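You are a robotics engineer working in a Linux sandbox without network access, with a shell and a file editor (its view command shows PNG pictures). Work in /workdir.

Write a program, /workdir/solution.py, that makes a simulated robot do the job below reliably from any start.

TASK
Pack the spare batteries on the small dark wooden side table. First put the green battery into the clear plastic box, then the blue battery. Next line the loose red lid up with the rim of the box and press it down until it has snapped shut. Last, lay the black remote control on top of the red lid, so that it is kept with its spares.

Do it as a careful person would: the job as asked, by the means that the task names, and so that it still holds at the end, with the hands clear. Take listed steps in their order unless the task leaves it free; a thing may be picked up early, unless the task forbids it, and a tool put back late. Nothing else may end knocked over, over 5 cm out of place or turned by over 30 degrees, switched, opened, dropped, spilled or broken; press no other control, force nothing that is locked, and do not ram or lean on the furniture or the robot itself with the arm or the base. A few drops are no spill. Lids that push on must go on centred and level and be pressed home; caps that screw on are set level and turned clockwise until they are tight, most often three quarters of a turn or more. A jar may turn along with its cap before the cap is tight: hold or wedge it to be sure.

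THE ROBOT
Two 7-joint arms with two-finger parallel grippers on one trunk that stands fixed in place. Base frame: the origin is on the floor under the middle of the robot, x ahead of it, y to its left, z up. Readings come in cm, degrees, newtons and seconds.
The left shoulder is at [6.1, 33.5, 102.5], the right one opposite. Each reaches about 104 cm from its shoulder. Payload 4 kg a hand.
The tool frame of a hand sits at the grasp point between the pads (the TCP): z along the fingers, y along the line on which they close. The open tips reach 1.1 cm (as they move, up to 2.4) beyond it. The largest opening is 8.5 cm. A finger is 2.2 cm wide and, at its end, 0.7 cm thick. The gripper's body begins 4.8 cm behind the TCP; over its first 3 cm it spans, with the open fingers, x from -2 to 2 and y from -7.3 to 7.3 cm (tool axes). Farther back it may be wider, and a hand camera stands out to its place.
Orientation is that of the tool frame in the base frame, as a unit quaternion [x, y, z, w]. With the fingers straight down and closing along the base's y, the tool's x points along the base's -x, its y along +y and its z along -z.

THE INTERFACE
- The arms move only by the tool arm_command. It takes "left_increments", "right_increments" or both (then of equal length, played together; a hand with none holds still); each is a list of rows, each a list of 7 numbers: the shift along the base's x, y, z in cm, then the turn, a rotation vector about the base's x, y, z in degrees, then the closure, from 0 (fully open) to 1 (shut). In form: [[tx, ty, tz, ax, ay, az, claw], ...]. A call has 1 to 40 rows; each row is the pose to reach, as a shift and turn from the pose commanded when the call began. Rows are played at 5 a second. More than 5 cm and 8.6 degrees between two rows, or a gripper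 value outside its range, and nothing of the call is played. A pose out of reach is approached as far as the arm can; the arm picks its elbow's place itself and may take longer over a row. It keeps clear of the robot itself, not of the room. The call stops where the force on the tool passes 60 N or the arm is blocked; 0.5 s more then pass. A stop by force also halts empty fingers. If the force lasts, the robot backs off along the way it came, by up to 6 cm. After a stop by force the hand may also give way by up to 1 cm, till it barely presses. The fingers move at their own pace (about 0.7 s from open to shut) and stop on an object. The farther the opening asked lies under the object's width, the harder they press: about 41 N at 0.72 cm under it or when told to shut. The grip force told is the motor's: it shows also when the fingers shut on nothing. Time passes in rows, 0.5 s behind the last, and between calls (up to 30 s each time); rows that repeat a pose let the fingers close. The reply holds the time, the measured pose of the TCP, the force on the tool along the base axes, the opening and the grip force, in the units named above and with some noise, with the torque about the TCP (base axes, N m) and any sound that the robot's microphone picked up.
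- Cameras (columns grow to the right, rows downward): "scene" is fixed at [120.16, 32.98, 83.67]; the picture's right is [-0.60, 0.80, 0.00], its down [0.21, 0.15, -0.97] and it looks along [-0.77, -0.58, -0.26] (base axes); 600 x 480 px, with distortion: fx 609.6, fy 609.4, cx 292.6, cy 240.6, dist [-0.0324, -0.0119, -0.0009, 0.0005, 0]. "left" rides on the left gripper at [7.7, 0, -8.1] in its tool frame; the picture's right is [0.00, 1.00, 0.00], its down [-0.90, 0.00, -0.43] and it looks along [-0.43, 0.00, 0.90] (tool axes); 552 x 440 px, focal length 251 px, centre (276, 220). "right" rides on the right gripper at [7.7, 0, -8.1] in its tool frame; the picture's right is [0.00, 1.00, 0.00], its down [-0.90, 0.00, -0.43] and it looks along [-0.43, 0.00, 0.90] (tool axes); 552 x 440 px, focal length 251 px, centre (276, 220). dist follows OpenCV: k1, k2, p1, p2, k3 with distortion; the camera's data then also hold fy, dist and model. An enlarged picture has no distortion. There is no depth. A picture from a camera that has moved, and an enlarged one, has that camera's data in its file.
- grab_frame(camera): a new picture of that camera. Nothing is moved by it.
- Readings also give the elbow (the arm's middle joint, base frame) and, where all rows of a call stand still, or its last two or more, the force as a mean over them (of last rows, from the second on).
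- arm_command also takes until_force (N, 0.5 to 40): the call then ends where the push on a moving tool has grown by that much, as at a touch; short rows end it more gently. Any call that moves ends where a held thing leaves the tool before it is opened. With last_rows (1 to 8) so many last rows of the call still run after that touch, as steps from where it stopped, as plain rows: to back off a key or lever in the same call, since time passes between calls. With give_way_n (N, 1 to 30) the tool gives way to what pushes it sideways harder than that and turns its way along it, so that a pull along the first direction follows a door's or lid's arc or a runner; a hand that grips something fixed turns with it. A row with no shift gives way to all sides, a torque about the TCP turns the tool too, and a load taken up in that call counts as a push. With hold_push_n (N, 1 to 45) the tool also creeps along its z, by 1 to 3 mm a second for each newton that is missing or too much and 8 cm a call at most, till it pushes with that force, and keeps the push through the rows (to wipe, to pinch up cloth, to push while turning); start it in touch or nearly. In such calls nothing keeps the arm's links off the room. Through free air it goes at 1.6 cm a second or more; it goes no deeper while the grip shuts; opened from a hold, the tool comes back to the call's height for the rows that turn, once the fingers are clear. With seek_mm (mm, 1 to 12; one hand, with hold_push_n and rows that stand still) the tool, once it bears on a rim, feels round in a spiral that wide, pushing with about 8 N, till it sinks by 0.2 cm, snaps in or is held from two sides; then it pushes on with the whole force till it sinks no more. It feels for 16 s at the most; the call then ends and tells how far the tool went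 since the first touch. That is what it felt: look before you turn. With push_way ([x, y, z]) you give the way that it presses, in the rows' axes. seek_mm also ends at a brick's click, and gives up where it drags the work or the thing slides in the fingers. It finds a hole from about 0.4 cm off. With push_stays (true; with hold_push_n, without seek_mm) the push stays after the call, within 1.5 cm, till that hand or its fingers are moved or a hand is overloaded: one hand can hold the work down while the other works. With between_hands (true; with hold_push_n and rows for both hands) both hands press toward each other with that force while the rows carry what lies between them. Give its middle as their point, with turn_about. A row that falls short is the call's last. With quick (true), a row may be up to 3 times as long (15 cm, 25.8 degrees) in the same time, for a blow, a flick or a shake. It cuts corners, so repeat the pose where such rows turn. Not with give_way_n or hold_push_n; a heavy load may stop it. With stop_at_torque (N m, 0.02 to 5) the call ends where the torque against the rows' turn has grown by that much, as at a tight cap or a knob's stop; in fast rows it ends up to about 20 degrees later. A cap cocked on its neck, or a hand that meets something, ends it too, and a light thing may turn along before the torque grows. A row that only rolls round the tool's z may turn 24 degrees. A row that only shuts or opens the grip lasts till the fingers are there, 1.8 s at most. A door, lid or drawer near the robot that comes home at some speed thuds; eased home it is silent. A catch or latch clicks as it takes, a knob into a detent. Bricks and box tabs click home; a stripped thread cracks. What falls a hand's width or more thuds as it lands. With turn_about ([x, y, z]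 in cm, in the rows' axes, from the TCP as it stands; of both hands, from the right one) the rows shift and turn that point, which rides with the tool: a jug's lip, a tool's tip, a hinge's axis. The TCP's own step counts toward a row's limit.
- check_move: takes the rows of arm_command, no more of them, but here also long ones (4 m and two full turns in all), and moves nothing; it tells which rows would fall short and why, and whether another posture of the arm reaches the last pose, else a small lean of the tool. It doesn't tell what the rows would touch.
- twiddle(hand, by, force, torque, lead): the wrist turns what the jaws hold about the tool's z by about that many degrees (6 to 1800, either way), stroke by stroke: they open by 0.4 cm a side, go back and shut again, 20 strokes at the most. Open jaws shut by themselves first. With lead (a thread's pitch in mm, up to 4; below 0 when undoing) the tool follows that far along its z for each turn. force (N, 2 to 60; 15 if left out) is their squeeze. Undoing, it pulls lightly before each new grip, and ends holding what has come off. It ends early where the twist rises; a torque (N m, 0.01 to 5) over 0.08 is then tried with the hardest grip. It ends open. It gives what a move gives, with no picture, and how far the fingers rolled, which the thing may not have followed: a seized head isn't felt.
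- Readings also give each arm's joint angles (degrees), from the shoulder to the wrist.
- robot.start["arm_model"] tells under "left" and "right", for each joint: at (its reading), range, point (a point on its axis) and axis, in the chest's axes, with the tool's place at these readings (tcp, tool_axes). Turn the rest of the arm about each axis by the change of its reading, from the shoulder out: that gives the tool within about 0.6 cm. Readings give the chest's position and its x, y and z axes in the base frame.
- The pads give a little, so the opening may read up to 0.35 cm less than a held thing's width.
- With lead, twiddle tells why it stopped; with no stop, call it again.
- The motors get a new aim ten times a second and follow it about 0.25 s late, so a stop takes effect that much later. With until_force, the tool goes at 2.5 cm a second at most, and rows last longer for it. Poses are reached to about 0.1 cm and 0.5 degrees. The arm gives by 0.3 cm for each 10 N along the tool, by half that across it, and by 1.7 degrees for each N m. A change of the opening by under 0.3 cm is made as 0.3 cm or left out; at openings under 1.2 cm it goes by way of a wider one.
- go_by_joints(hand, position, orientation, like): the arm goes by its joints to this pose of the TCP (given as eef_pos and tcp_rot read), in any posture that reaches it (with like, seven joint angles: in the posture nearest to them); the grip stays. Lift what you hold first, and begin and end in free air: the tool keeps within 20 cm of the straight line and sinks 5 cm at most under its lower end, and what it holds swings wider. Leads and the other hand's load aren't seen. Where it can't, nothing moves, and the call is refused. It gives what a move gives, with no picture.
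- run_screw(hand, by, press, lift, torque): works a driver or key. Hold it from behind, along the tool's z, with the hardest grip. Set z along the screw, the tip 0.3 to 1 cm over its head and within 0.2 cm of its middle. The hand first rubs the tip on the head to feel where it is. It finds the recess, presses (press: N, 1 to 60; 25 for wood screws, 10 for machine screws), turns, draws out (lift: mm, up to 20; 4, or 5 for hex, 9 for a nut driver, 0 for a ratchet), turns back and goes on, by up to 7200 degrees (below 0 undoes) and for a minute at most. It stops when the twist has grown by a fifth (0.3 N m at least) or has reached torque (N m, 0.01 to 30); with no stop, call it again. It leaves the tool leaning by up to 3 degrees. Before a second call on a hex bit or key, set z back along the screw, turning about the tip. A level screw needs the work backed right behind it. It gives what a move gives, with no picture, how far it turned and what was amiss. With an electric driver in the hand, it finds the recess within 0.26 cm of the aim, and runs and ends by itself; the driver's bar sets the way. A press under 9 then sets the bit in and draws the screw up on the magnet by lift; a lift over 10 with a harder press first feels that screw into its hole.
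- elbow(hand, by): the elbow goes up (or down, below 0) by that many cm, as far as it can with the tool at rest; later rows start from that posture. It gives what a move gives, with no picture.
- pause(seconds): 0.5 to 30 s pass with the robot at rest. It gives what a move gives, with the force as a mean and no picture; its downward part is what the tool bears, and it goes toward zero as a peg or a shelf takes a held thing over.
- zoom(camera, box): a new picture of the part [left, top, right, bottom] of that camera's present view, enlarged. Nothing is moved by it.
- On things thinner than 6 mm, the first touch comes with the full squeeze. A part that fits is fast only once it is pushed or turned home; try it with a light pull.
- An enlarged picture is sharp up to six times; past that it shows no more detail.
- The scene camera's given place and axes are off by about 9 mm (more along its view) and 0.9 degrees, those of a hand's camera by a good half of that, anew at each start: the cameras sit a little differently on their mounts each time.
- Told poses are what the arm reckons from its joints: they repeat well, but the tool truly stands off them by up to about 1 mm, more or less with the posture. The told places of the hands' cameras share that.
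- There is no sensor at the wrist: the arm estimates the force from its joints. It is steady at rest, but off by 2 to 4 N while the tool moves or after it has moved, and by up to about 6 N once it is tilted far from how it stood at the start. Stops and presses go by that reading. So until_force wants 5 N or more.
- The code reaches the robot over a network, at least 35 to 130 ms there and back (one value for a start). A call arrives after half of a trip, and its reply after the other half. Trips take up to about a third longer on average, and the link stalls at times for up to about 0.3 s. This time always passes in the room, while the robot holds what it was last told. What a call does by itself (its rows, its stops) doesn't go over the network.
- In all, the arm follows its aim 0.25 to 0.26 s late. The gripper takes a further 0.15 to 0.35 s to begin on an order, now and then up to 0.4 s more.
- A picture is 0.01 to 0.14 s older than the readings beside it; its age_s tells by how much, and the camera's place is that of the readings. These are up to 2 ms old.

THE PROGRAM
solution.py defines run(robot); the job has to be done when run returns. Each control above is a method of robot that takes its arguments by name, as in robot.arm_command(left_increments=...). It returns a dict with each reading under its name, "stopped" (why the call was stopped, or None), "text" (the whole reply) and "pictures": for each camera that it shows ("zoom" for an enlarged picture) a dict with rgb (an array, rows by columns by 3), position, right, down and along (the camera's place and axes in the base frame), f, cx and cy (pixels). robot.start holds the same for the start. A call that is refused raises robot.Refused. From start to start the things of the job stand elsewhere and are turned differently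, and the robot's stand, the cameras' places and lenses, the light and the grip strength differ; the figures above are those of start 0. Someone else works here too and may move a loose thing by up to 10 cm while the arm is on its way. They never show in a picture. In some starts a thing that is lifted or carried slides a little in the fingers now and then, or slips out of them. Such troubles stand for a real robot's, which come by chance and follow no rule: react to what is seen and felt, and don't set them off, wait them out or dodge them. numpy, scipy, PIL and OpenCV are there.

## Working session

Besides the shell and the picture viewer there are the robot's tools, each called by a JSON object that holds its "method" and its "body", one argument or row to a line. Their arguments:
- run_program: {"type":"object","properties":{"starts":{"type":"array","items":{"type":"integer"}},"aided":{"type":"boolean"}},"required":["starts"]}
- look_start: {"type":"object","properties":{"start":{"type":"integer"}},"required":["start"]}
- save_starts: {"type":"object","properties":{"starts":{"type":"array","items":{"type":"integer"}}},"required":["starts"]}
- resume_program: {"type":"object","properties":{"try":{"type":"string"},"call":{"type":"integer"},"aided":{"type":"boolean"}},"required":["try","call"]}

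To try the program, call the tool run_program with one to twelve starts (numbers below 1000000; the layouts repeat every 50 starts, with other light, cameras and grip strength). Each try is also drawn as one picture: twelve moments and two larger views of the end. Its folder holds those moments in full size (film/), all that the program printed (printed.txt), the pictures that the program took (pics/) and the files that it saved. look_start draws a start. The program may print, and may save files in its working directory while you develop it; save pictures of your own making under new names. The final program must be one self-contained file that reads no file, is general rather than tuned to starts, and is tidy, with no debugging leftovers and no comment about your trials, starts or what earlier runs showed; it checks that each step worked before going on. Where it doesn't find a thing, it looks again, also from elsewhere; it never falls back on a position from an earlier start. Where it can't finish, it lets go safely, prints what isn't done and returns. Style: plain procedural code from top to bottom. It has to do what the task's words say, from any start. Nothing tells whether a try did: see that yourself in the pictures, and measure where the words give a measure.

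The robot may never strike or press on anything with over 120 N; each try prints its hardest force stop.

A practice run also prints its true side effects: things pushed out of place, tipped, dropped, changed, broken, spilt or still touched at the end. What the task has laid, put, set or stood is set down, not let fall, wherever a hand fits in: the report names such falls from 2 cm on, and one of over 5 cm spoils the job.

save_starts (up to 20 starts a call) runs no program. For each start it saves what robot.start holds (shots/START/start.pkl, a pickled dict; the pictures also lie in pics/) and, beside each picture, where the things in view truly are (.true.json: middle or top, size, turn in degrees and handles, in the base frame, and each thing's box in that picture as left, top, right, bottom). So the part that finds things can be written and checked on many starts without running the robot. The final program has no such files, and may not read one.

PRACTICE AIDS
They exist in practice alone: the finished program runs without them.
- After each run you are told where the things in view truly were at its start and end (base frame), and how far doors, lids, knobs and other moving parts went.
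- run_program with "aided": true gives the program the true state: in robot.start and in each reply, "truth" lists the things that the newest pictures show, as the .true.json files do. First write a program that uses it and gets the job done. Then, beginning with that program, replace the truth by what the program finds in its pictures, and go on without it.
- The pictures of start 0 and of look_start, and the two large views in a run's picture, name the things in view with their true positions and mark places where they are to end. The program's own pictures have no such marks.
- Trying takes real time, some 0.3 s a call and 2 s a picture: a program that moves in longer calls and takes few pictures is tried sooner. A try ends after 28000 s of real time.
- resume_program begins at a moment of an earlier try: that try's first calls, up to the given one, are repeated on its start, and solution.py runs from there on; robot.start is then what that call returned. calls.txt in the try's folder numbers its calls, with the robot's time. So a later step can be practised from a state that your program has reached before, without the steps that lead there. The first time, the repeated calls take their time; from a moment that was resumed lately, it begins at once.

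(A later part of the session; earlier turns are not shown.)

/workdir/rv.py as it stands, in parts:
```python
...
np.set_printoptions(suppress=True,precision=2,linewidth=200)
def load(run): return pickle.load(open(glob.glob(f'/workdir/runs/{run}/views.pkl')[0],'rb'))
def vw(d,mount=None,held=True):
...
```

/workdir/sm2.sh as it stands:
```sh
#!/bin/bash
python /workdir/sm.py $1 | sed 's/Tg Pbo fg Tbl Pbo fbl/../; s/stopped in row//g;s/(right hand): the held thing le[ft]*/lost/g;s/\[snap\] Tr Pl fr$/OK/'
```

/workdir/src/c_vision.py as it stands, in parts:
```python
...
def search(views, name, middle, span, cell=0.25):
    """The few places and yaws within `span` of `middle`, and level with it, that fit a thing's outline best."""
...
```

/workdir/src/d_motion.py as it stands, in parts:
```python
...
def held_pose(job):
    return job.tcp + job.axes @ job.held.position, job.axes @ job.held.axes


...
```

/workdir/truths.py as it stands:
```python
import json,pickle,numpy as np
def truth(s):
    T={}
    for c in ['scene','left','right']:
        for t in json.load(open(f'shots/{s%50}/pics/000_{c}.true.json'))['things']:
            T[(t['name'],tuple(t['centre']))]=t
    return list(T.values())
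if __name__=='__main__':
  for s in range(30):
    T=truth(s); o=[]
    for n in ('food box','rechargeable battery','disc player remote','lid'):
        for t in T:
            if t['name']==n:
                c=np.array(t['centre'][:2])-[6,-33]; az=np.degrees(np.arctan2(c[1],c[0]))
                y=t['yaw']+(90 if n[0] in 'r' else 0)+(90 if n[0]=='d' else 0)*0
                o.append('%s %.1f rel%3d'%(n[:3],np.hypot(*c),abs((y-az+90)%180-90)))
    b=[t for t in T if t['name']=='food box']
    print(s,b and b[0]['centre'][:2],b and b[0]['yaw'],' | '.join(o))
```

{"method": "run_program", "body": {
  "starts": [55,58,66,67,68,69,70,71,72,73,74,75],
  "aided": true
}}

```text
start 55: the program ran to its end; ended at 171 s after 98 calls; force stops 0; side effects: food box/cap on the floor; picture: runs/030_start55/film.png
truly, at the start (base frame, cm): rechargeable battery middle [77.8, 5.6, 47.7], turned 88.0 degrees; food box middle [82.0, -21.9, 50.0], turned 75.0 degrees; rechargeable battery middle [68.6, -6.6, 47.7], turned 37.0 degrees; disc player remote middle [56.6, 0.2, 47.9], turned -5.0 degrees; lid middle [59.5, -19.5, 48.3], turned -90.0 degrees; disc player remote eject button middle [56.1, 6.9, 49.0], slid to -0.0 (shut 0.0, open 0.2); disc player remote play button middle [55.9, 4.5, 49.0], slid to -0.0 (shut 0.0, open 0.2); disc player remote stop button middle [58.1, 4.3, 49.0], slid to -0.0 (shut 0.0, open 0.2); grey cushion middle [27.1, -48.0, 52.3]
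truly, at the end (base frame, cm): rechargeable battery middle [83.0, -18.8, 48.1], turned 81.0 degrees; food box middle [82.0, -21.9, 50.0], turned 75.0 degrees; rechargeable battery middle [81.8, -22.7, 48.1], turned 75.0 degrees; disc player remote middle [56.6, 0.2, 47.9], turned -5.0 degrees; lid middle [96.1, -41.7, 1.8], turned -86.0 degrees; coaster middle [82.0, -2.4, 47.2], turned -90.0 degrees; disc player remote stop button middle [58.1, 4.3, 49.0], slid to -0.0 (shut 0.0, open 0.2); disc player remote play button middle [55.9, 4.5, 49.0], slid to -0.0 (shut 0.0, open 0.2); disc player remote eject button middle [56.1, 6.9, 49.0], slid to -0.0 (shut 0.0, open 0.2)
truly, parts that move: disc player remote eject button slides from 0 (shut) to 2 (open) mm: -0 at the start, -0 to -0 on the way, -0 at the end; disc player remote play button slides from 0 (shut) to 2 (open) mm: -0 at the start, -0 to -0 on the way, -0 at the end; disc player remote stop button slides from 0 (shut) to 2 (open) mm: -0 at the start, -0 to -0 on the way, -0 at the end
Stopped: I can't find the lid. Not done: put the lid on the box and press it shut; lay the remote on the lid.

start 58: the program ran to its end; ended at 174 s after 108 calls; force stops 0; side effects: none; picture: runs/030_start58/film.png
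truly, at the start (base frame, cm): rechargeable battery middle [64.5, -4.5, 47.7], turned 0.0 degrees; food box middle [69.5, -25.5, 50.0], turned -108.0 degrees; rechargeable battery middle [61.0, -11.5, 47.7], turned -90.0 degrees; disc player remote middle [52.8, -1.5, 47.9], turned 98.0 degrees; lid middle [49.5, -23.5, 48.8], turned -90.0 degrees; disc player remote stop button middle [48.5, -1.0, 49.0], slid to -0.0 (shut 0.0, open 0.2); disc player remote play button middle [48.8, -3.2, 49.0], slid to -0.0 (shut 0.0, open 0.2); disc player remote eject button middle [46.4, -3.6, 49.0], slid to -0.0 (shut 0.0, open 0.2); coaster middle [72.0, -6.5, 47.2], turned -90.0 degrees
truly, at the end (base frame, cm): rechargeable battery middle [70.9, -22.6, 48.1], turned -108.0 degrees; food box middle [70.0, -25.7, 50.0], turned -108.0 degrees; rechargeable battery middle [68.9, -28.9, 48.1], turned -107.0 degrees; disc player remote middle [69.9, -25.8, 54.7], turned 162.0 degrees; lid middle [70.0, -25.7, 52.9], turned -108.0 degrees; disc player remote stop button middle [67.6, -29.4, 55.8], slid to -0.0 (shut 0.0, open 0.2); disc player remote play button middle [69.7, -30.1, 55.8], slid to -0.0 (shut 0.0, open 0.2); disc player remote eject button middle [68.9, -32.4, 55.8], slid to -0.0 (shut 0.0, open 0.2); coaster middle [72.0, -6.5, 47.2], turned -90.0 degrees
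truly, parts that move: disc player remote stop button slides from 0 (shut) to 2 (open) mm: -0 at the start, -0 to -0 on the way, -0 at the end; disc player remote play button slides from 0 (shut) to 2 (open) mm: -0 at the start, -0 to -0 on the way, -0 at the end; disc player remote eject button slides from 0 (shut) to 2 (open) mm: -0 at the start, -0 to -0 on the way, -0 at the end
Done: both batteries are in the shut box and the remote lies on its lid.

start 66: the program ran to its end; ended at 203 s after 117 calls; force stops 0; side effects: none; picture: runs/030_start66/film.png
truly, at the start (base frame, cm): rechargeable battery middle [65.9, 4.0, 47.7], turned 0.0 degrees; food box middle [68.7, -16.8, 50.0], turned -143.0 degrees; rechargeable battery middle [58.8, -3.3, 47.7], turned 19.0 degrees; disc player remote middle [54.4, 3.0, 47.9], turned -90.0 degrees; lid middle [50.9, -15.0, 48.8], turned -90.0 degrees; disc player remote play button middle [58.6, 4.1, 49.0], slid to -0.0 (shut 0.0, open 0.2); disc player remote eject button middle [61.0, 4.1, 49.0], slid to -0.0 (shut 0.0, open 0.2); disc player remote stop button middle [58.6, 1.9, 49.0], slid to -0.0 (shut 0.0, open 0.2); coaster middle [73.4, 2.0, 47.2], turned -90.0 degrees; grey cushion middle [22.1, -48.0, 52.3]
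truly, at the end (base frame, cm): rechargeable battery middle [69.2, -15.2, 48.1], turned -54.0 degrees; food box middle [68.8, -17.3, 50.0], turned -142.0 degrees; rechargeable battery middle [66.7, -19.9, 48.1], turned 38.0 degrees; disc player remote middle [68.8, -17.2, 54.7], turned -52.0 degrees; lid middle [68.8, -17.3, 52.9], turned -142.0 degrees; disc player remote play button middle [71.5, -13.8, 55.8], slid to -0.0 (shut 0.0, open 0.2); disc player remote stop button middle [72.8, -15.5, 55.8], slid to -0.0 (shut 0.0, open 0.2); disc player remote eject button middle [73.4, -12.3, 55.8], slid to -0.0 (shut 0.0, open 0.2); coaster middle [73.4, 2.0, 47.2], turned -90.0 degrees
truly, parts that move: disc player remote play button slides from 0 (shut) to 2 (open) mm: -0 at the start, -0 to -0 on the way, -0 at the end; disc player remote eject button slides from 0 (shut) to 2 (open) mm: -0 at the start, -0 to -0 on the way, -0 at the end; disc player remote stop button slides from 0 (shut) to 2 (open) mm: -0 at the start, -0 to -0 on the way, -0 at the end
Done: both batteries are in the shut box and the remote lies on its lid.

start 67: the program ran to its end; ended at 187 s after 106 calls; force stops 0; side effects: none; picture: runs/030_start67/film.png
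truly, at the start (base frame, cm): rechargeable battery middle [68.5, 4.8, 47.7], turned 37.0 degrees; food box middle [74.8, -22.9, 50.0], turned 3.0 degrees; rechargeable battery middle [66.4, -13.0, 47.7], turned 148.0 degrees; disc player remote middle [56.3, -2.1, 47.9], turned -57.0 degrees; lid middle [54.5, -20.5, 48.3], turned -90.0 degrees; disc player remote eject button middle [61.3, 2.4, 49.0], slid to -0.0 (shut 0.0, open 0.2); disc player remote play button middle [59.2, 1.1, 49.0], slid to -0.0 (shut 0.0, open 0.2); disc player remote stop button middle [60.4, -0.8, 49.0], slid to -0.0 (shut 0.0, open 0.2); coaster middle [77.0, -3.4, 47.2], turned -90.0 degrees
truly, at the end (base frame, cm): rechargeable battery middle [76.3, -21.2, 48.1], turned -89.0 degrees; food box middle [74.8, -23.3, 50.0], turned 4.0 degrees; rechargeable battery middle [76.5, -24.5, 48.1], turned 95.0 degrees; disc player remote middle [74.7, -23.2, 54.7], turned -85.0 degrees; lid middle [74.8, -23.3, 52.9], turned 4.0 degrees; disc player remote play button middle [78.8, -21.8, 55.8], slid to -0.0 (shut 0.0, open 0.2); disc player remote stop button middle [79.0, -24.0, 55.8], slid to -0.0 (shut 0.0, open 0.2); disc player remote eject button middle [81.2, -21.6, 55.8], slid to -0.0 (shut 0.0, open 0.2); coaster middle [77.0, -3.4, 47.2], turned -90.0 degrees
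truly, parts that move: disc player remote eject button slides from 0 (shut) to 2 (open) mm: -0 at the start, -0 to -0 on the way, -0 at the end; disc player remote play button slides from 0 (shut) to 2 (open) mm: -0 at the start, -0 to -0 on the way, -0 at the end; disc player remote stop button slides from 0 (shut) to 2 (open) mm: -0 at the start, -0 to -0 on the way, -0 at the end
Done: both batteries are in the shut box and the remote lies on its lid.

start 68: the program ran to its end; ended at 181 s after 108 calls; force stops 0; side effects: none; picture: runs/030_start68/film.png
truly, at the start (base frame, cm): rechargeable battery middle [78.6, 4.0, 47.7], turned 0.0 degrees; food box middle [81.9, -20.7, 50.0], turned 109.0 degrees; rechargeable battery middle [74.1, -0.4, 47.7], turned -33.0 degrees; disc player remote middle [60.7, 3.3, 47.9], turned -72.0 degrees; lid middle [63.6, -15.0, 48.8], turned -90.0 degrees; disc player remote play button middle [64.4, 5.6, 49.0], slid to -0.0 (shut 0.0, open 0.2); disc player remote eject button middle [66.7, 6.3, 49.0], slid to -0.0 (shut 0.0, open 0.2); disc player remote stop button middle [65.0, 3.5, 49.0], slid to -0.0 (shut 0.0, open 0.2); grey cushion middle [27.1, -48.0, 52.3]; coaster middle [86.1, 2.0, 47.2], turned -90.0 degrees
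truly, at the end (base frame, cm): rechargeable battery middle [84.2, -18.5, 48.1], turned 20.0 degrees; food box middle [83.0, -20.6, 50.0], turned 110.0 degrees; rechargeable battery middle [82.0, -21.7, 48.1], turned 15.0 degrees; disc player remote middle [82.7, -20.5, 54.7], turned -162.0 degrees; lid middle [83.0, -20.6, 52.9], turned -70.0 degrees; disc player remote play button middle [85.0, -24.1, 55.8], slid to -0.0 (shut 0.0, open 0.2); disc player remote stop button middle [82.9, -24.8, 55.8], slid to -0.0 (shut 0.0, open 0.2); disc player remote eject button middle [85.7, -26.4, 55.8], slid to -0.0 (shut 0.0, open 0.2); coaster middle [86.1, 2.0, 47.2], turned -90.0 degrees
truly, parts that move: disc player remote play button slides from 0 (shut) to 2 (open) mm: -0 at the start, -0 to -0 on the way, -0 at the end; disc player remote eject button slides from 0 (shut) to 2 (open) mm: -0 at the start, -0 to -0 on the way, -0 at the end; disc player remote stop button slides from 0 (shut) to 2 (open) mm: -0 at the start, -0 to -0 on the way, -0 at the end
Done: both batteries are in the shut box and the remote lies on its lid.

start 69: the program ran to its end; ended at 178 s after 104 calls; force stops 0; side effects: none; picture: runs/030_start69/film.png
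truly, at the start (base frame, cm): rechargeable battery middle [69.5, -4.6, 47.7], turned 0.0 degrees; food box middle [68.4, -26.8, 50.0], turned 81.0 degrees; rechargeable battery middle [63.7, -13.6, 47.7], turned -115.0 degrees; disc player remote middle [58.4, -2.3, 47.9], turned -54.0 degrees; lid middle [54.5, -23.6, 48.8], turned -90.0 degrees; red patterned cushion middle [53.1, 63.8, 52.9]; mustard cushion middle [65.8, 63.4, 55.6]; mustard cushion middle [76.0, 55.6, 55.4]; grey cushion middle [22.1, -53.0, 52.3]
truly, at the end (base frame, cm): rechargeable battery middle [69.5, -23.3, 48.1], turned -102.0 degrees; food box middle [68.7, -27.0, 50.0], turned 81.0 degrees; rechargeable battery middle [68.3, -30.2, 48.1], turned -99.0 degrees; disc player remote middle [68.6, -27.0, 54.7], turned -9.0 degrees; lid middle [68.7, -27.0, 52.9], turned -99.0 degrees; disc player remote play button middle [68.2, -22.7, 55.8], slid to -0.0 (shut 0.0, open 0.2); disc player remote stop button middle [70.3, -23.1, 55.8], slid to -0.0 (shut 0.0, open 0.2); disc player remote eject button middle [68.5, -20.3, 55.8], slid to -0.0 (shut 0.0, open 0.2); coaster middle [77.0, -6.6, 47.2], turned -90.0 degrees
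truly, parts that move: disc player remote stop button slides from 0 (shut) to 2 (open) mm: -0 at the start, -0 to -0 on the way, -0 at the end; disc player remote play button slides from 0 (shut) to 2 (open) mm: -0 at the start, -0 to -0 on the way, -0 at the end; disc player remote eject button slides from 0 (shut) to 2 (open) mm: -0 at the start, -0 to -0 on the way, -0 at the end
Done: both batteries are in the shut box and the remote lies on its lid.

start 70: the program ran to its end; ended at 175 s after 103 calls; force stops 0; side effects: none; picture: runs/030_start70/film.png
truly, at the start (base frame, cm): rechargeable battery middle [78.3, 4.0, 47.7], turned 0.0 degrees; food box middle [80.4, -18.3, 50.0], turned 109.0 degrees; rechargeable battery middle [74.8, -3.0, 47.7], turned -90.0 degrees; disc player remote middle [66.8, 3.0, 47.9], turned -90.0 degrees; lid middle [63.3, -15.0, 48.8], turned -90.0 degrees; disc player remote play button middle [71.0, 4.1, 49.0], slid to -0.0 (shut 0.0, open 0.2); disc player remote stop button middle [71.0, 1.9, 49.0], slid to -0.0 (shut 0.0, open 0.2); disc player remote eject button middle [73.4, 4.1, 49.0], slid to -0.0 (shut 0.0, open 0.2); grey cushion middle [27.1, -48.0, 52.3]
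truly, at the end (base frame, cm): rechargeable battery middle [82.5, -16.3, 48.1], turned 21.0 degrees; food box middle [81.1, -18.2, 50.0], turned 109.0 degrees; rechargeable battery middle [82.0, -21.3, 48.1], turned -73.0 degrees; disc player remote middle [81.0, -18.1, 54.7], turned -159.0 degrees; lid middle [81.1, -18.2, 52.9], turned -71.0 degrees; disc player remote play button middle [83.5, -21.6, 55.8], slid to -0.0 (shut 0.0, open 0.2); disc player remote stop button middle [81.4, -22.4, 55.8], slid to -0.0 (shut 0.0, open 0.2); disc player remote eject button middle [84.3, -23.9, 55.8], slid to -0.0 (shut 0.0, open 0.2); coaster middle [85.8, 2.0, 47.2], turned -90.0 degrees
truly, parts that move: disc player remote play button slides from 0 (shut) to 2 (open) mm: -0 at the start, -0 to -0 on the way, -0 at the end; disc player remote stop button slides from 0 (shut) to 2 (open) mm: -0 at the start, -0 to -0 on the way, -0 at the end; disc player remote eject button slides from 0 (shut) to 2 (open) mm: -0 at the start, -0 to -0 on the way, -0 at the end
Done: both batteries are in the shut box and the remote lies on its lid.

start 71: the program ran to its end; ended at 193 s after 110 calls; force stops 0; side effects: none; picture: runs/030_start71/film.png
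truly, at the start (base frame, cm): rechargeable battery middle [71.2, -1.0, 47.7], turned 0.0 degrees; food box middle [74.4, -18.8, 50.0], turned 24.0 degrees; rechargeable battery middle [67.1, -30.9, 47.7], turned 150.0 degrees; disc player remote middle [59.7, -2.0, 47.9], turned -90.0 degrees; lid middle [56.2, -20.0, 48.8], turned -90.0 degrees; disc player remote play button middle [63.9, -0.9, 49.0], slid to -0.0 (shut 0.0, open 0.2); disc player remote eject button middle [66.3, -0.9, 49.0], slid to -0.0 (shut 0.0, open 0.2); disc player remote stop button middle [63.9, -3.1, 49.0], slid to -0.0 (shut 0.0, open 0.2); coaster middle [78.7, -3.0, 47.2], turned -90.0 degrees; grey cushion middle [27.1, -53.0, 52.3]
truly, at the end (base frame, cm): rechargeable battery middle [76.4, -20.6, 48.1], turned 116.0 degrees; food box middle [74.2, -19.5, 50.0], turned 24.0 degrees; rechargeable battery middle [71.1, -20.4, 48.1], turned -159.0 degrees; disc player remote middle [74.2, -19.5, 54.7], turned -66.0 degrees; lid middle [74.2, -19.5, 52.9], turned -156.0 degrees; disc player remote play button middle [77.6, -16.8, 55.8], slid to -0.0 (shut 0.0, open 0.2); disc player remote stop button middle [78.5, -18.8, 55.8], slid to -0.0 (shut 0.0, open 0.2); disc player remote eject button middle [79.8, -15.8, 55.8], slid to -0.0 (shut 0.0, open 0.2); coaster middle [78.7, -3.0, 47.2], turned -90.0 degrees
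truly, parts that move: disc player remote play button slides from 0 (shut) to 2 (open) mm: -0 at the start, -0 to -0 on the way, -0 at the end; disc player remote eject button slides from 0 (shut) to 2 (open) mm: -0 at the start, -0 to -0 on the way, -0 at the end; disc player remote stop button slides from 0 (shut) to 2 (open) mm: -0 at the start, -0 to -0 on the way, -0 at the end
Done: both batteries are in the shut box and the remote lies on its lid.

start 72: the program ran to its end; ended at 180 s after 105 calls; force stops 0; side effects: none; picture: runs/030_start72/film.png
truly, at the start (base frame, cm): rechargeable battery middle [69.5, -2.2, 47.7], turned 0.0 degrees; food box middle [75.5, -21.3, 50.0], turned 70.0 degrees; rechargeable battery middle [66.0, -9.2, 47.7], turned -90.0 degrees; disc player remote middle [54.3, 0.2, 47.9], turned -10.0 degrees; lid middle [54.5, -21.2, 48.3], turned -90.0 degrees; disc player remote eject button middle [54.3, 6.9, 49.0], slid to -0.0 (shut 0.0, open 0.2); disc player remote stop button middle [56.1, 4.2, 49.0], slid to -0.0 (shut 0.0, open 0.2); disc player remote play button middle [53.9, 4.5, 49.0], slid to -0.0 (shut 0.0, open 0.2); coaster middle [77.0, -4.2, 47.2], turned -90.0 degrees; grey cushion middle [22.1, -48.0, 52.3]
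truly, at the end (base frame, cm): rechargeable battery middle [77.0, -18.6, 48.1], turned -107.0 degrees; food box middle [75.8, -21.5, 50.0], turned 71.0 degrees; rechargeable battery middle [74.8, -24.7, 48.1], turned -107.0 degrees; disc player remote middle [75.9, -21.5, 54.7], turned -19.0 degrees; lid middle [75.8, -21.5, 52.9], turned 71.0 degrees; disc player remote play button middle [76.2, -17.2, 55.8], slid to -0.0 (shut 0.0, open 0.2); disc player remote eject button middle [76.9, -14.9, 55.8], slid to -0.0 (shut 0.0, open 0.2); disc player remote stop button middle [78.3, -17.9, 55.8], slid to -0.0 (shut 0.0, open 0.2); coaster middle [77.0, -4.2, 47.2], turned -90.0 degrees
truly, parts that move: disc player remote eject button slides from 0 (shut) to 2 (open) mm: -0 at the start, -0 to -0 on the way, -0 at the end; disc player remote stop button slides from 0 (shut) to 2 (open) mm: -0 at the start, -0 to -0 on the way, -0 at the end; disc player remote play button slides from 0 (shut) to 2 (open) mm: -0 at the start, -0 to -0 on the way, -0 at the end
Done: both batteries are in the shut box and the remote lies on its lid.

start 73: the program ran to its end; ended at 212 s after 129 calls; force stops 0; side effects: none; picture: runs/030_start73/film.png
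truly, at the start (base frame, cm): rechargeable battery middle [68.5, -1.4, 47.7], turned 137.0 degrees; food box middle [77.4, -23.9, 50.0], turned 71.0 degrees; rechargeable battery middle [62.7, -30.6, 47.7], turned -16.0 degrees; disc player remote middle [57.0, -2.1, 47.9], turned -12.0 degrees; lid middle [54.5, -23.4, 48.8], turned -90.0 degrees; disc player remote eject button middle [57.3, 4.6, 49.0], slid to -0.0 (shut 0.0, open 0.2); disc player remote play button middle [56.8, 2.2, 49.0], slid to -0.0 (shut 0.0, open 0.2); disc player remote stop button middle [58.9, 1.8, 49.0], slid to -0.0 (shut 0.0, open 0.2); grey cushion middle [22.1, -53.0, 52.3]; coaster middle [77.0, -6.4, 47.2], turned -90.0 degrees
truly, at the end (base frame, cm): rechargeable battery middle [79.5, -20.9, 48.1], turned 72.0 degrees; food box middle [78.1, -24.5, 50.0], turned 71.0 degrees; rechargeable battery middle [77.2, -27.7, 48.1], turned 70.0 degrees; disc player remote middle [78.0, -24.6, 54.7], turned -19.0 degrees; lid middle [78.1, -24.5, 52.9], turned -109.0 degrees; disc player remote play button middle [78.3, -20.2, 55.8], slid to -0.0 (shut 0.0, open 0.2); disc player remote eject button middle [79.1, -18.0, 55.8], slid to -0.0 (shut 0.0, open 0.2); disc player remote stop button middle [80.4, -21.0, 55.8], slid to -0.0 (shut 0.0, open 0.2); coaster middle [77.0, -6.4, 47.2], turned -90.0 degrees
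truly, parts that move: disc player remote eject button slides from 0 (shut) to 2 (open) mm: -0 at the start, -0 to -0 on the way, -0 at the end; disc player remote play button slides from 0 (shut) to 2 (open) mm: -0 at the start, -0 to -0 on the way, -0 at the end; disc player remote stop button slides from 0 (shut) to 2 (open) mm: -0 at the start, -0 to -0 on the way, -0 at the end
Done: both batteries are in the shut box and the remote lies on its lid.

start 74: the program ran to its end; ended at 174 s after 103 calls; force stops 0; side effects: none; picture: runs/030_start74/film.png
truly, at the start (base frame, cm): rechargeable battery middle [66.3, 6.0, 47.7], turned 168.0 degrees; food box middle [79.0, -21.4, 50.0], turned -99.0 degrees; rechargeable battery middle [60.0, -13.0, 47.7], turned -87.0 degrees; disc player remote middle [54.5, 3.0, 47.9], turned -90.0 degrees; lid middle [51.0, -15.0, 48.8], turned -90.0 degrees; disc player remote play button middle [58.7, 4.1, 49.0], slid to -0.0 (shut 0.0, open 0.2); disc player remote eject button middle [61.1, 4.1, 49.0], slid to -0.0 (shut 0.0, open 0.2); disc player remote stop button middle [58.7, 1.9, 49.0], slid to -0.0 (shut 0.0, open 0.2); coaster middle [73.5, 2.0, 47.2], turned -90.0 degrees; grey cushion middle [22.1, -48.0, 52.3]
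truly, at the end (base frame, cm): rechargeable battery middle [80.2, -18.4, 48.1], turned 86.0 degrees; food box middle [79.7, -21.7, 50.0], turned -98.0 degrees; rechargeable battery middle [79.7, -24.8, 48.1], turned -99.0 degrees; disc player remote middle [79.5, -21.7, 54.7], turned -8.0 degrees; lid middle [79.7, -21.7, 52.9], turned -98.0 degrees; disc player remote play button middle [79.0, -17.4, 55.8], slid to -0.0 (shut 0.0, open 0.2); disc player remote eject button middle [79.3, -15.1, 55.8], slid to -0.0 (shut 0.0, open 0.2); disc player remote stop button middle [81.1, -17.7, 55.8], slid to -0.0 (shut 0.0, open 0.2); coaster middle [73.5, 2.0, 47.2], turned -90.0 degrees
truly, parts that move: disc player remote play button slides from 0 (shut) to 2 (open) mm: -0 at the start, -0 to -0 on the way, -0 at the end; disc player remote eject button slides from 0 (shut) to 2 (open) mm: -0 at the start, -0 to -0 on the way, -0 at the end; disc player remote stop button slides from 0 (shut) to 2 (open) mm: -0 at the start, -0 to -0 on the way, -0 at the end
Done: both batteries are in the shut box and the remote lies on its lid.

start 75: the program ran to its end; ended at 191 s after 109 calls; force stops 0; side effects: none; picture: runs/030_start75/film.png
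truly, at the start (base frame, cm): rechargeable battery middle [68.2, 4.0, 47.7], turned 0.0 degrees; food box middle [71.7, -10.6, 50.0], turned 156.0 degrees; rechargeable battery middle [60.3, -12.0, 47.7], turned -3.0 degrees; disc player remote middle [56.7, 3.0, 47.9], turned -90.0 degrees; lid middle [53.2, -15.0, 48.8], turned -90.0 degrees; disc player remote play button middle [60.9, 4.1, 49.0], slid to -0.0 (shut 0.0, open 0.2); disc player remote stop button middle [60.9, 1.9, 49.0], slid to -0.0 (shut 0.0, open 0.2); disc player remote eject button middle [63.3, 4.1, 49.0], slid to -0.0 (shut 0.0, open 0.2); coaster middle [75.7, 2.0, 47.2], turned -90.0 degrees
truly, at the end (base frame, cm): rechargeable battery middle [74.1, -9.1, 48.1], turned -116.0 degrees; food box middle [71.9, -10.2, 50.0], turned 156.0 degrees; rechargeable battery middle [73.0, -11.6, 48.1], turned 61.0 degrees; disc player remote middle [72.0, -10.3, 54.7], turned -114.0 degrees; lid middle [71.9, -10.2, 52.9], turned -24.0 degrees; disc player remote play button middle [76.3, -11.0, 55.8], slid to -0.0 (shut 0.0, open 0.2); disc player remote stop button middle [75.4, -13.0, 55.8], slid to -0.0 (shut 0.0, open 0.2); disc player remote eject button middle [78.5, -12.0, 55.8], slid to -0.0 (shut 0.0, open 0.2); coaster middle [75.7, 2.0, 47.2], turned -90.0 degrees
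truly, parts that move: disc player remote play button slides from 0 (shut) to 2 (open) mm: -0 at the start, -0 to -0 on the way, -0 at the end; disc player remote stop button slides from 0 (shut) to 2 (open) mm: -0 at the start, -0 to -0 on the way, -0 at the end; disc player remote eject button slides from 0 (shut) to 2 (open) mm: -0 at the start, -0 to -0 on the way, -0 at the end
Done: both batteries are in the shut box and the remote lies on its lid.
```

```bash
cd /workdir && ./sm2.sh 030; awk '/> pinch_lid/{f=1} f' runs/030_start55/log.txt | head -22 | cut -c1-220
```

```text
55 171.2 .. fl pinch seat [thud ] {120.9 heard: thud  7 (right hand): the he} fl ? ? ? ? SURVEY ? ? ? ? SURVEY ? ? ? ? SURVEY ? ? ? ? LEAVE
58 174.0 .. fl pinch seat fl press OK
66 202.9 .. fl pinch seat fl press [snap] Tr {167.4  6 lost} fr Tr Pl fr
67 187.0 .. fl pinch seat fl press OK
68 180.6 .. fl pinch seat fl press [snap stops so far: 1] {144.0 heard: snap stops so far: 1  15 (ri} Tr Pl fr
69 178.2 .. fl pinch seat fl press OK
70 175.1 .. fl pinch seat fl press [snap stops so far: 1] {138.4 heard: snap stops so far: 1  15 (ri} Tr Pl fr
71 193.4 .. fl pinch seat fl press OK
72 179.7 .. fl ? pinch seat fl press OK
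73 211.8 ? SURVEY .. fl ? pinch seat fl press [snap stops so far: 1] {150.8 heard: snap stops so far: 1  15 (ri} Tr ? fr ? ? ? ? SURVEY ? ? ? Pl fr
74 174.1 .. fl ? pinch seat fl press [snap stops so far: 1] {137.7 heard: snap stops so far: 1  15 (ri} Tr Pl fr
75 190.9 .. fl pinch seat fl press OK
 100.4  > pinch_lid
 100.4   < plan_pinch cost 9.23 [ 59.18 -11.72 51.94] [-179. -16. -4.] open 2.6 (0.2s)
 104.2   . 12 [ 59.17 -12.01 56.94] [-179.2 -15.8 -4. ] F [-1 0 0] w 2.55 j [ -7 51 -1 60 -15]
 104.2   < locate lid [ 59.45 -19.48 49.22] yaw 89.6 tilt 3.5 m 1.00 ERR [-0.05 0.02 0.07] -0.4 (tilt 4) (0.1s)
 105.3   . 1 [ 59.17 -12.06 56.98] [-179.4 -16. -3.7] F [0 0 1] w 2.55 j [ -7 51 -1 61 -16]
 107.7   . 9 [ 59.05 -11.72 52.61] [-179.4 -16. -3.7] F [-1 0 1] w 2.55 j [ -7 46 -1 60 -15]
 110.1   . 7 [ 59.18 -11.69 51.84] [-179.4 -16. -3.6] F [0 0 2] w 2.55 j [ -7 45 -1 60 -15] TOUCH
 110.9   . 1 [ 59.13 -11.7 51.86] [-179.3 -16. -3.6] F [0 0 3] w 2.55 j [ -7 45 -1 60 -15]
 112.2   . 1 [ 59.17 -11.79 51.9 ] [-179.4 -16.1 -3.6] F [ 0 -2 7] w 1.19 j [ -7 45 -1 61 -15]
 113.8   . 5 [ 59.07 -11.7 59.15] [-179.3 -16.2 -3.9] F [-1 0 -2] w 1.19 j [ -7 52 -1 62 -16]
 113.8  > seat_lid
 118.8   . 22 [ 73.99 -23.97 61.41] [-44.4 -21.5 -0.6] F [-1 1 0] w 1.19 j [-11 60 47 42 87]
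 120.9   . 8 [ 82.41 -30.23 59.5 ] [-15. -22.7 0.2] F [-1 1 1] w 0.41 j [-23 50 53 34 129] heard: thud stopped in row 7 (right hand): the held thing left the tool; the commanded pose is now the measured one
 120.9  > find lid
 125.3   . 18 [ 85. -29.44 63.24] [-147.9 17.6 -0.1] F [-2 1 -1] w 8.47 j [-27 24 20 54 31]
 126.5   . 3 [ 85.12 -29.39 63.43] [-154.8 20. 0.1] F [-1 2 0] w 8.47 j [-27 34 23 45 20]
 128.7   . 6 [ 79.55 -17.58 63.27] [-155. 19.9 -0.1] F [0 0 0] w 8.47 j [-20 53 23 32 4]
 128.7   < locate None (0.1s)
 128.7   < locate None (0.1s)
 128.7   < locate None (0.1s)
 128.7   < locate None (0.1s)
 128.7   > survey
```

View /workdir/runs/030_start55/film.png

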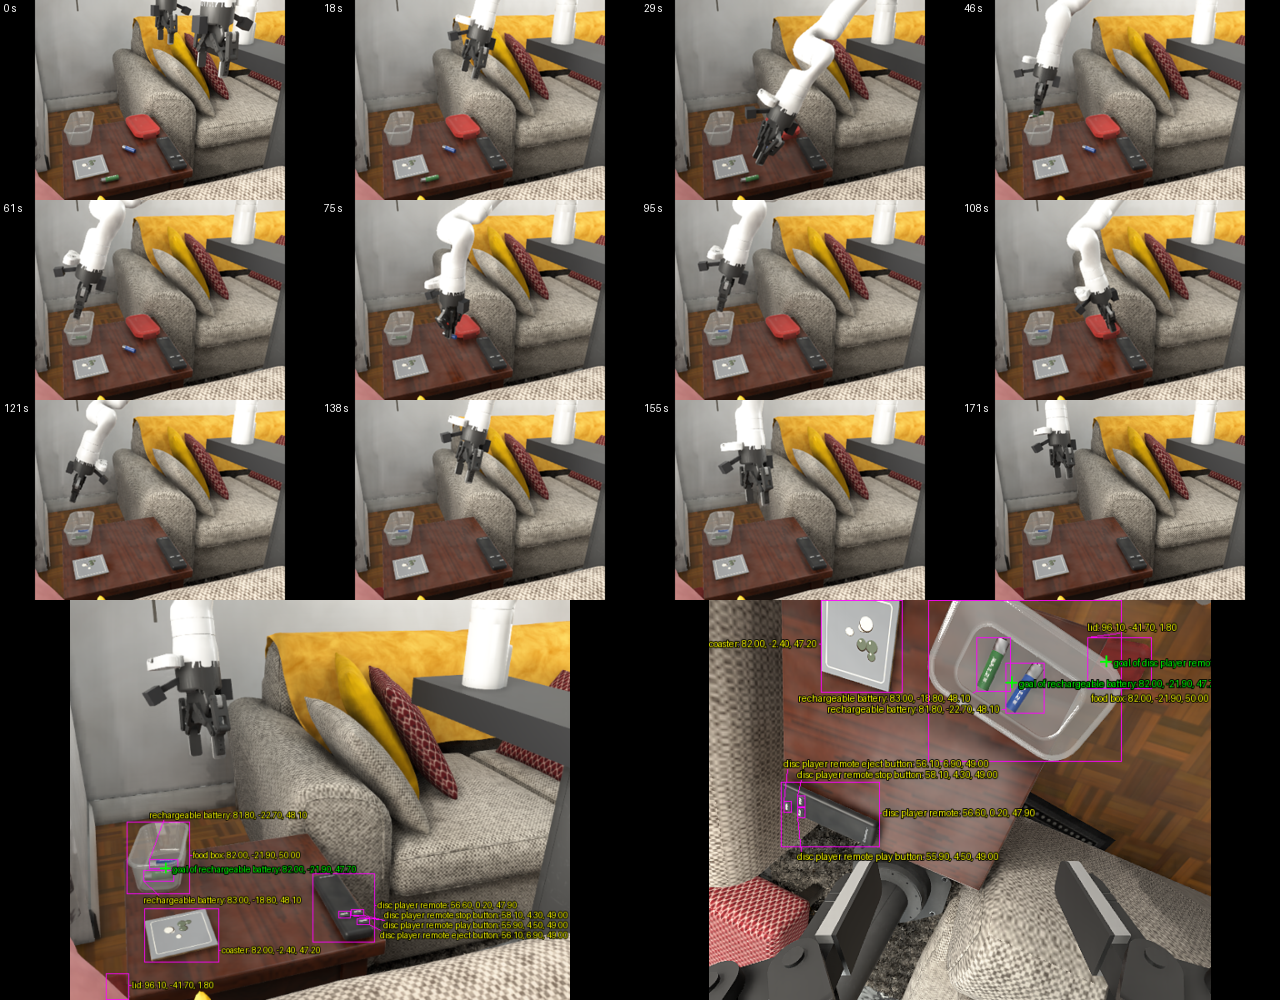

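```bash
cd /workdir && cat > q.py <<'E'
from rv import *
import re
rows=[]
for f in sorted(glob.glob('runs/02[4-8]_*/log.txt')+glob.glob('runs/03*/log.txt')):
    if 'runs/026' in f or 'runs/027' in f: continue
    V=pickle.load(open(f.replace('log.txt','views.pkl'),'rb'))
    L=open(f).read().split('\n')
    idx=[i for i,l in enumerate(L) if '> pinch_lid' in l]
    for i in idx:
        j=next((k for k in range(i+1,len(L)) if '> find' in L[k] and 'lid' in L[k] and any(' w 1.' in x or ' w 0.' in x for x in L[i:k])),len(L))
        seg=L[i:j]; pl=[l for l in seg if 'plan_pinch' in l][-1]
        ang=[float(x) for x in re.findall(r'\] \[(.*?)\]',pl)[0].split()]
        t0,t1=float(seg[0].split()[0]),float(seg[-1].split()[0])
        lost=[l.split()[0] for l in seg if 'left the tool' in l]
        shut=[l for l in seg if re.search(r'\. 1 \[.* w 1\.[1-4]',l)]
        F=re.search(r'F \[(.*?)\] w (\S+)',shut[0]).groups() if shut else ''
        dz=None
        for d in V:
            if t0<=d['t']<=t1 and d['held'] and d['held'].name=='lid':
                p,a=held_pose(SimpleNamespace(held=d['held'],tcp=d['tcp'],axes=d['axes'])); dz=((d['truth']['lid'][0]-p)@a)[2]; break
        rows.append((ang[1],f[5:-8],ang,F,'dz',None if dz is None else round(float(dz),2),'LOST %.0f s after'%(float(lost[0])-float(shut[0].split()[0])) if lost and shut else ''))
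for r in sorted(rows,key=lambda r:abs(r[0])): print(*r[1:])
E
python q.py
```

```text
024_start3 [179.0, 0.0, 0.0] ('-1 0 5', '1.21') dz -0.08 
024_start9 [179.0, 0.0, 0.0] (' 0 -2 3', '1.2') dz -0.01 
025_start13 [180.0, 0.0, 0.0] ('0 0 6', '1.2') dz -0.07 
025_start14 [-180.0, 0.0, 0.0] (' 0 -2 9', '1.22') dz -0.66 
025_start15 [180.0, 0.0, 0.0] ('1 1 4', '1.19') dz None LOST 1 s after
025_start15 [180.0, 0.0, 0.0] ('1 1 5', '1.19') dz None LOST 2 s after
025_start15 [-179.0, 0.0, 0.0] ('0 1 6', '1.19') dz -0.05 
025_start17 [180.0, 0.0, -3.0] ('-1 -1 2', '1.2') dz None LOST 6 s after
025_start19 [-180.0, 0.0, 0.0] ('0 1 4', '1.2') dz -0.04 
028_start53 [180.0, 0.0, 0.0] ('0 0 5', '1.18') dz -0.05 
028_start57 [179.0, 0.0, -4.0] (' 0 -1 8', '1.21') dz -0.0 
028_start61 [-149.0, 0.0, 0.0] ('0 2 3', '1.2') dz -0.01 
028_start63 [180.0, 0.0, 0.0] ('-2 1 8', '1.21') dz -0.01 
028_start64 [180.0, 0.0, 0.0] ('-1 -1 7', '1.19') dz -0.36 
028_start65 [180.0, 0.0, 0.0] ('2 0 5', '1.2') dz 0.03 
030_start67 [180.0, 0.0, -4.0] (' 0 -1 6', '1.19') dz -0.03 
030_start69 [179.0, 0.0, 0.0] ('2 1 5', '1.22') dz -0.07 
030_start75 [180.0, 0.0, 0.0] ('0 0 5', '1.2') dz -0.55 
028_start59 [177.0, -2.0, -4.0] (' 0 0 10', '1.32') dz 0.18 
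030_start71 [179.0, -2.0, 0.0] (' 2 -1 8', '1.2') dz 0.03 
024_start10 [180.0, -4.0, -3.0]  dz None 
024_start10 [180.0, -4.0, -4.0]  dz None 
024_start10 [176.0, -4.0, -5.0]  dz None 
024_start4 [180.0, -4.0, 0.0] (' 1 -1 4', '1.32') dz -0.23 
025_start10 [180.0, -4.0, -3.0] ('0 2 8', '1.2') dz -0.3 
025_start11 [-180.0, -4.0, -4.0] ('1 1 6', '1.23') dz -0.04 
025_start16 [-180.0, -4.0, 0.0]  dz None 
025_start16 [-179.0, -4.0, 0.0] (' 1 -2 8', '1.27') dz -0.11 LOST 25 s after
025_start21 [-180.0, -4.0, 0.0] ('1 0 9', '1.23') dz -0.04 
025_start8 [-179.0, -4.0, 0.0] ('-1 -1 7', '1.23') dz -0.32 
028_start54 [-180.0, -4.0, 0.0] ('-1 -1 10', '1.2') dz -0.15 
028_start58 [180.0, -4.0, 0.0] (' 0 2 10', '1.3') dz 0.06 
028_start58 [-180.0, -4.0, 0.0] (' 0 -1 10', '1.22') dz 0.03 
028_start58 [180.0, -4.0, 0.0] ('0 1 8', '1.3') dz -0.08 
028_start60 [-180.0, -4.0, -4.0] ('-1 0 10', '1.27') dz -0.08 
028_start61 [-180.0, -4.0, -4.0] (' 0 0 10', '1.41') dz -0.04 
030_start58 [-180.0, -4.0, 0.0] ('-2 1 6', '1.19') dz -0.17 
030_start66 [-180.0, -4.0, 0.0] (' 0 -2 11', '1.2') dz -0.58 
030_start72 [-179.0, -4.0, -4.0] ('-1 1 3', '1.31') dz -0.06 
030_start73 [-180.0, -4.0, 0.0] ('3 1 8', '1.19') dz -0.2 
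030_start74 [-180.0, 4.0, 0.0] ('0 0 8', '1.28') dz -0.13 
028_start59 [179.0, -5.0, 0.0] (' 0 1 11', '1.2') dz None LOST 1 s after
025_start20 [-179.0, 6.0, 0.0] ('-1 2 4', '1.21') dz -0.1 
025_start12 [-180.0, -8.0, 0.0] ('-1 1 8', '1.2') dz None LOST 1 s after
025_start12 [-178.0, -8.0, 0.0] ('-1 0 4', '1.2') dz -0.6 
028_start58 [-179.0, -8.0, 0.0] ('0 2 5', '1.22') dz -0.12 
028_start62 [180.0, -8.0, 0.0] ('-2 3 10', '1.25') dz -0.35 
024_start18 [179.0, 12.0, 0.0] ('-1 1 2', '1.2') dz None LOST 2 s after
024_start18 [-175.0, 12.0, 0.0] ('-1 -1 3', '1.2') dz -0.01 
028_start55 [178.0, -12.0, -4.0] ('-1 -2 9', '1.19') dz -0.48 
028_start55 [-180.0, -12.0, -4.0] ('-4 -1 9', '1.19') dz 0.05 
028_start55 [180.0, -12.0, -4.0] (' 0 -3 8', '1.19') dz -0.34 
028_start55 [-179.0, -12.0, -4.0] ('-1 -3 5', '1.19') dz -0.58 
028_start55 [180.0, -12.0, -4.0] ('-2 -4 6', '1.19') dz -0.04 
030_start68 [179.0, 12.0, -0.0] ('-1 0 5', '1.2') dz 0.03 
030_start70 [180.0, 12.0, 0.0] (' 1 -2 7', '1.19') dz -0.07 
024_start24 [-180.0, -16.0, 0.0] (' 0 -1 3', '1.2') dz -0.32 
028_start55 [-179.0, -16.0, -4.0] ('-2 -2 10', '1.19') dz -0.76 LOST 19 s after
030_start55 [-179.0, -16.0, -4.0] (' 0 -2 7', '1.19') dz None LOST 9 s after
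```

```bash
cd /workdir && cat pt.py; python pt.py 'range(30)' | cut -c1-200 | tail -40
```

```text
import time,sys,glob
exec(''.join(open(f).read() for f in sorted(glob.glob('/workdir/src/[a-f]_*.py'))))
from truths import truth
np.set_printoptions(suppress=True,precision=2,linewidth=200)
def mk(s):
    T=truth(s); job=SimpleNamespace(things={},held=None,by_ends=False,table=47.,opening=8.5)
    job.tcp=np.array([64,-15,70.]); job.axes=tool_axes((190,0,0)); job.reply={'right_joint angles':[0]*7}
    bs=sorted([t for t in T if t['name']=='rechargeable battery'],key=lambda t:-t['centre'][1])
    def add(n,t,z,dy): job.things[n]=SimpleNamespace(name=n,position=np.array([*t['centre'][:2],z]),axes=turn(t['yaw']+dy))
    for n,t in zip(BATTERIES,bs): add(n,t,48.4,90)
    for t in T:
        if t['name']=='food box': add('box',t,53.1,0)
        if t['name']=='lid': add('lid',t,49.7,0)
        if t['name']=='disc player remote': add('remote',t,48.8,90)
    job.middle=np.r_[np.mean([t.position[:2] for t in job.things.values()],axis=0),47]
    return job
def sh(p): return 'None' if p is None else '%.1f%s'%(p.cost,Rotation.from_matrix(p.axes*[-1,1,-1]).as_euler('ZYX',degrees=True).round().astype(int))
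def at(job,p): job.tcp,job.axes=p.position,p.axes; job.reply={'right_joint angles':posture(p.position,p.axes)}
if __name__=='__main__':
  for s in eval(sys.argv[1]):
    job=mk(s); o=[]; t=time.time()
    for n in BATTERIES:
        p=plan_grip(job,n); at(job,p); job.held=p.held; job.by_ends=p.held.width>3
        c=clearance(obstacles(job,[n]),p.position,p.axes,finger_blocks(p.opening)+HAND_BLOCKS)
        q=plan_into_box(job); at(job,q); c2=clearance(obstacles(job,[n]),q.position,q.axes,finger_blocks(q.opening)+HAND_BLOCKS)
        job.things[n].position,job.things[n].axes=held_pose(job); job.things[n].position[2]=48.7;job.things[n].axes=turn(yaw_of(job.things[n].axes))
        o.append('%s %s c%.1f %s'%('E' if p.held.width>2 else 'A',sh(q),c2,((job.things[n].position-job.things['box'].position)@job.things['box'].axes)[:2].round(1))); job.held=None
    box=job.things['box']; p=plan_pinch(job); P=seating_path(facing(box,p.lengthwise),p.held); o.append('lid %s>%s'%(sh(p),target_key(job,*P[0])[3:].round().astype(int)))
    job.things['lid']=SimpleNamespace(name='lid',position=box.position+[0,0,.7],axes=box.axes)
    p=plan_grip(job,'remote'); at(job,p); job.held=p.held; plan_onto_lid(job)
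    print(s,' | '.join(o),'%.1fs'%(time.time()-t))
0 E 3.6[172  24   7] c0.6 [-1.5 -1.7] | E 7.2[172   8  -7] c0.6 [0.7 0.8] | lid 1.3[180   4   0]>[172  11   0] 2.5s
1 A 0.8[127   0   7] c0.9 [-3.1 -0.1] | A 1.2[127   0  -7] c0.7 [ 3.1 -0. ] | lid 1.6[180  -8   0]>[127 -15   0] 1.1s
2 E 3.7[-166   -8   -7] c0.6 [1.5 1.2] | E 4.1[-166    8   -7] c0.6 [ 1.5 -1.2] | lid 0.5[180  -4   0]>[194   3   0] 3.3s
3 E 3.7[-58  -8  14] c1.1 [-2.2  1.9] | E 5.5[122   0 -14] c0.8 [-1.4 -1.3] | lid 1.0[180   0   0]>[122  -7   0] 1.8s
4 A 1.2[169   0   7] c0.9 [3.1 0.1] | A 1.0[169   0  -7] c0.7 [-3.1 -0. ] | lid 0.5[180  -4   0]>[169   3   0] 0.8s
5 A 3.1[165  16 -14] c1.1 [ 3.1 -0.2] | A 7.1[165  16   0] c0.6 [-0.8  0.1] | lid 2.8[180   8   0]>[165  15   0] 1.9s
6 E 4.1[96 -8  7] c0.6 [ 1.5 -1.2] | E 3.8[96  8  7] c0.6 [1.5 1.2] | lid 1.6[180  -4   0]>[ 96 -11   0] 5.0s
7 A 0.7[180   0  -7] c0.7 [-3.1  0. ] | A 1.1[180   0   7] c0.7 [ 3.1 -0. ] | lid 0.0[180   0   0]>[180   7   0] 0.8s
8 A 1.5[162   0  -7] c0.7 [-3.1 -0. ] | A 1.0[162   0   7] c0.7 [3.1 0. ] | lid 0.8[180  -4   0]>[162   3   0] 1.0s
9 A 1.2[-105    8   -7] c0.9 [-3.1  0.1] | A 1.3[-105    0    7] c0.7 [ 3.1 -0. ] | lid 1.8[180  -4   0]>[75  3  0] 1.0s
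10 A 1.0[106   8  -7] c0.8 [-3.1  0. ] | A 1.3[106   0   7] c0.7 [ 3.1 -0. ] | lid 1.4[180  -4   0]>[106 -11   0] 1.1s
11 E 2.8[-152  -16    7] c0.7 [ 1.5 -1.8] | E 3.9[-152    8   -7] c0.6 [-1.5  1.2] | lid 0.9[180  -4   0]>[208 -11   0] 2.7s
12 A 0.7[-64   0  -7] c0.9 [-3.1  0.1] | A 1.3[116   0  -7] c0.7 [ 3.1 -0. ] | lid 1.7[180  -8   0]>[116 -15   0] 1.1s
13 A 2.6[131  16  -7] c0.6 [-3.1  0.1] | A 4.9[-49 -16  -7] c0.8 [3.1 0.4] | lid 1.3[180   0   0]>[131  -7   0] 2.4s
14 E 3.5[ 26 -16   7] c0.7 [ 1.5 -1.8] | A 3.6[-154    0   14] c1.1 [-3.   0.8] | lid 0.5[180   0   0]>[206   7   0] 2.5s
15 E 2.4[175  16   7] c0.7 [-1.5 -1.8] | E 4.4[175   0 -14] c0.8 [2.2 1.3] | lid 0.2[180   0   0]>[175   7   0] 2.3s
16 E 3.9[127  -8  -7] c0.6 [-1.5 -1.2] | A 3.6[127   0   7] c0.5 [3.1 0.7] | lid 1.5[180  -4   0]>[127 -11   0] 4.7s
17 E 3.7[ 93 -16  -7] c0.6 [1.5 1.8] | E 4.2[93  8 -7] c1.0 [ 0.7 -1.2] | lid 1.7[180  -4   0]>[ 93 -11   0] 3.0s
18 E 3.3[-161   24   -7] c0.7 [ 1.5 -1.7] | E 10.0[-161   16   -7] c0.4 [0.7 0.9] | lid 2.3[180  12   0]>[199  19   0] 1.8s
19 A 1.5[171   0   7] c0.9 [-3.1 -0.1] | A 1.0[171   0  -7] c0.7 [3.1 0. ] | lid 0.2[180   0   0]>[171   7   0] 1.0s
20 E 3.3[-161   24   -7] c0.7 [ 1.5 -1.7] | A 5.3[-161   16    7] c0.3 [-3.1  0. ] | lid 1.8[180  12   0]>[199  19   0] 1.7s
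21 E 3.7[-66 -16   7] c0.6 [ 1.5 -1.8] | A 8.4[-66  -8   0] c0.1 [-3.2  0.1] | lid 1.5[180  -4   0]>[114 -11   0] 4.6s
22 A 1.7[160   8   7] c0.7 [-3.1  0. ] | A 1.5[160   8  -7] c0.7 [3.1 0.1] | lid 0.6[180  -4   0]>[160   3   0] 0.9s
23 A 2.2[161   8 -14] c1.3 [3. 0.] | A 2.0[161   8   7] c0.8 [-3.1 -0. ] | lid 0.9[180  -4   0]>[161   3   0] 1.4s
24 A 2.8[171  16 -14] c0.7 [-3. -0.] | A 3.3[171  16   7] c0.6 [3.1 0.5] | lid 2.7[180   4   0]>[171  11   0] 1.5s
25 E 3.7[ 66 -16  -7] c0.6 [-1.5 -1.8] | E 5.0[-114    0    7] c0.7 [-1.5  0.7] | lid 1.2[180   0   0]>[246   7   0] 3.7s
26 E 4.1[-101    8    7] c0.6 [-1.5 -1.2] | E 3.8[-101   -8    7] c0.6 [-1.5  1.2] | lid 1.9[180  -4   0]>[ 79 -11   0] 5.5s
27 A 2.4[180   8   7] c0.9 [3.1 0.2] | A 1.3[180   0  -7] c0.7 [-3.1  0. ] | lid 0.0[180   0   0]>[180   7   0] 1.4s
28 A 2.2[-157    8   -7] c0.9 [-3.1  0.2] | A 1.1[-157    0    7] c0.7 [ 3.1 -0. ] | lid 0.6[180  -4   0]>[203   3   0] 1.3s
29 E 3.1[-29 -16   7] c0.7 [ 1.5 -1.8] | E 7.1[151   8 -14] c0.7 [1.4 0.8] | lid 0.6[180   0   0]>[151   7   0] 2.3s
```

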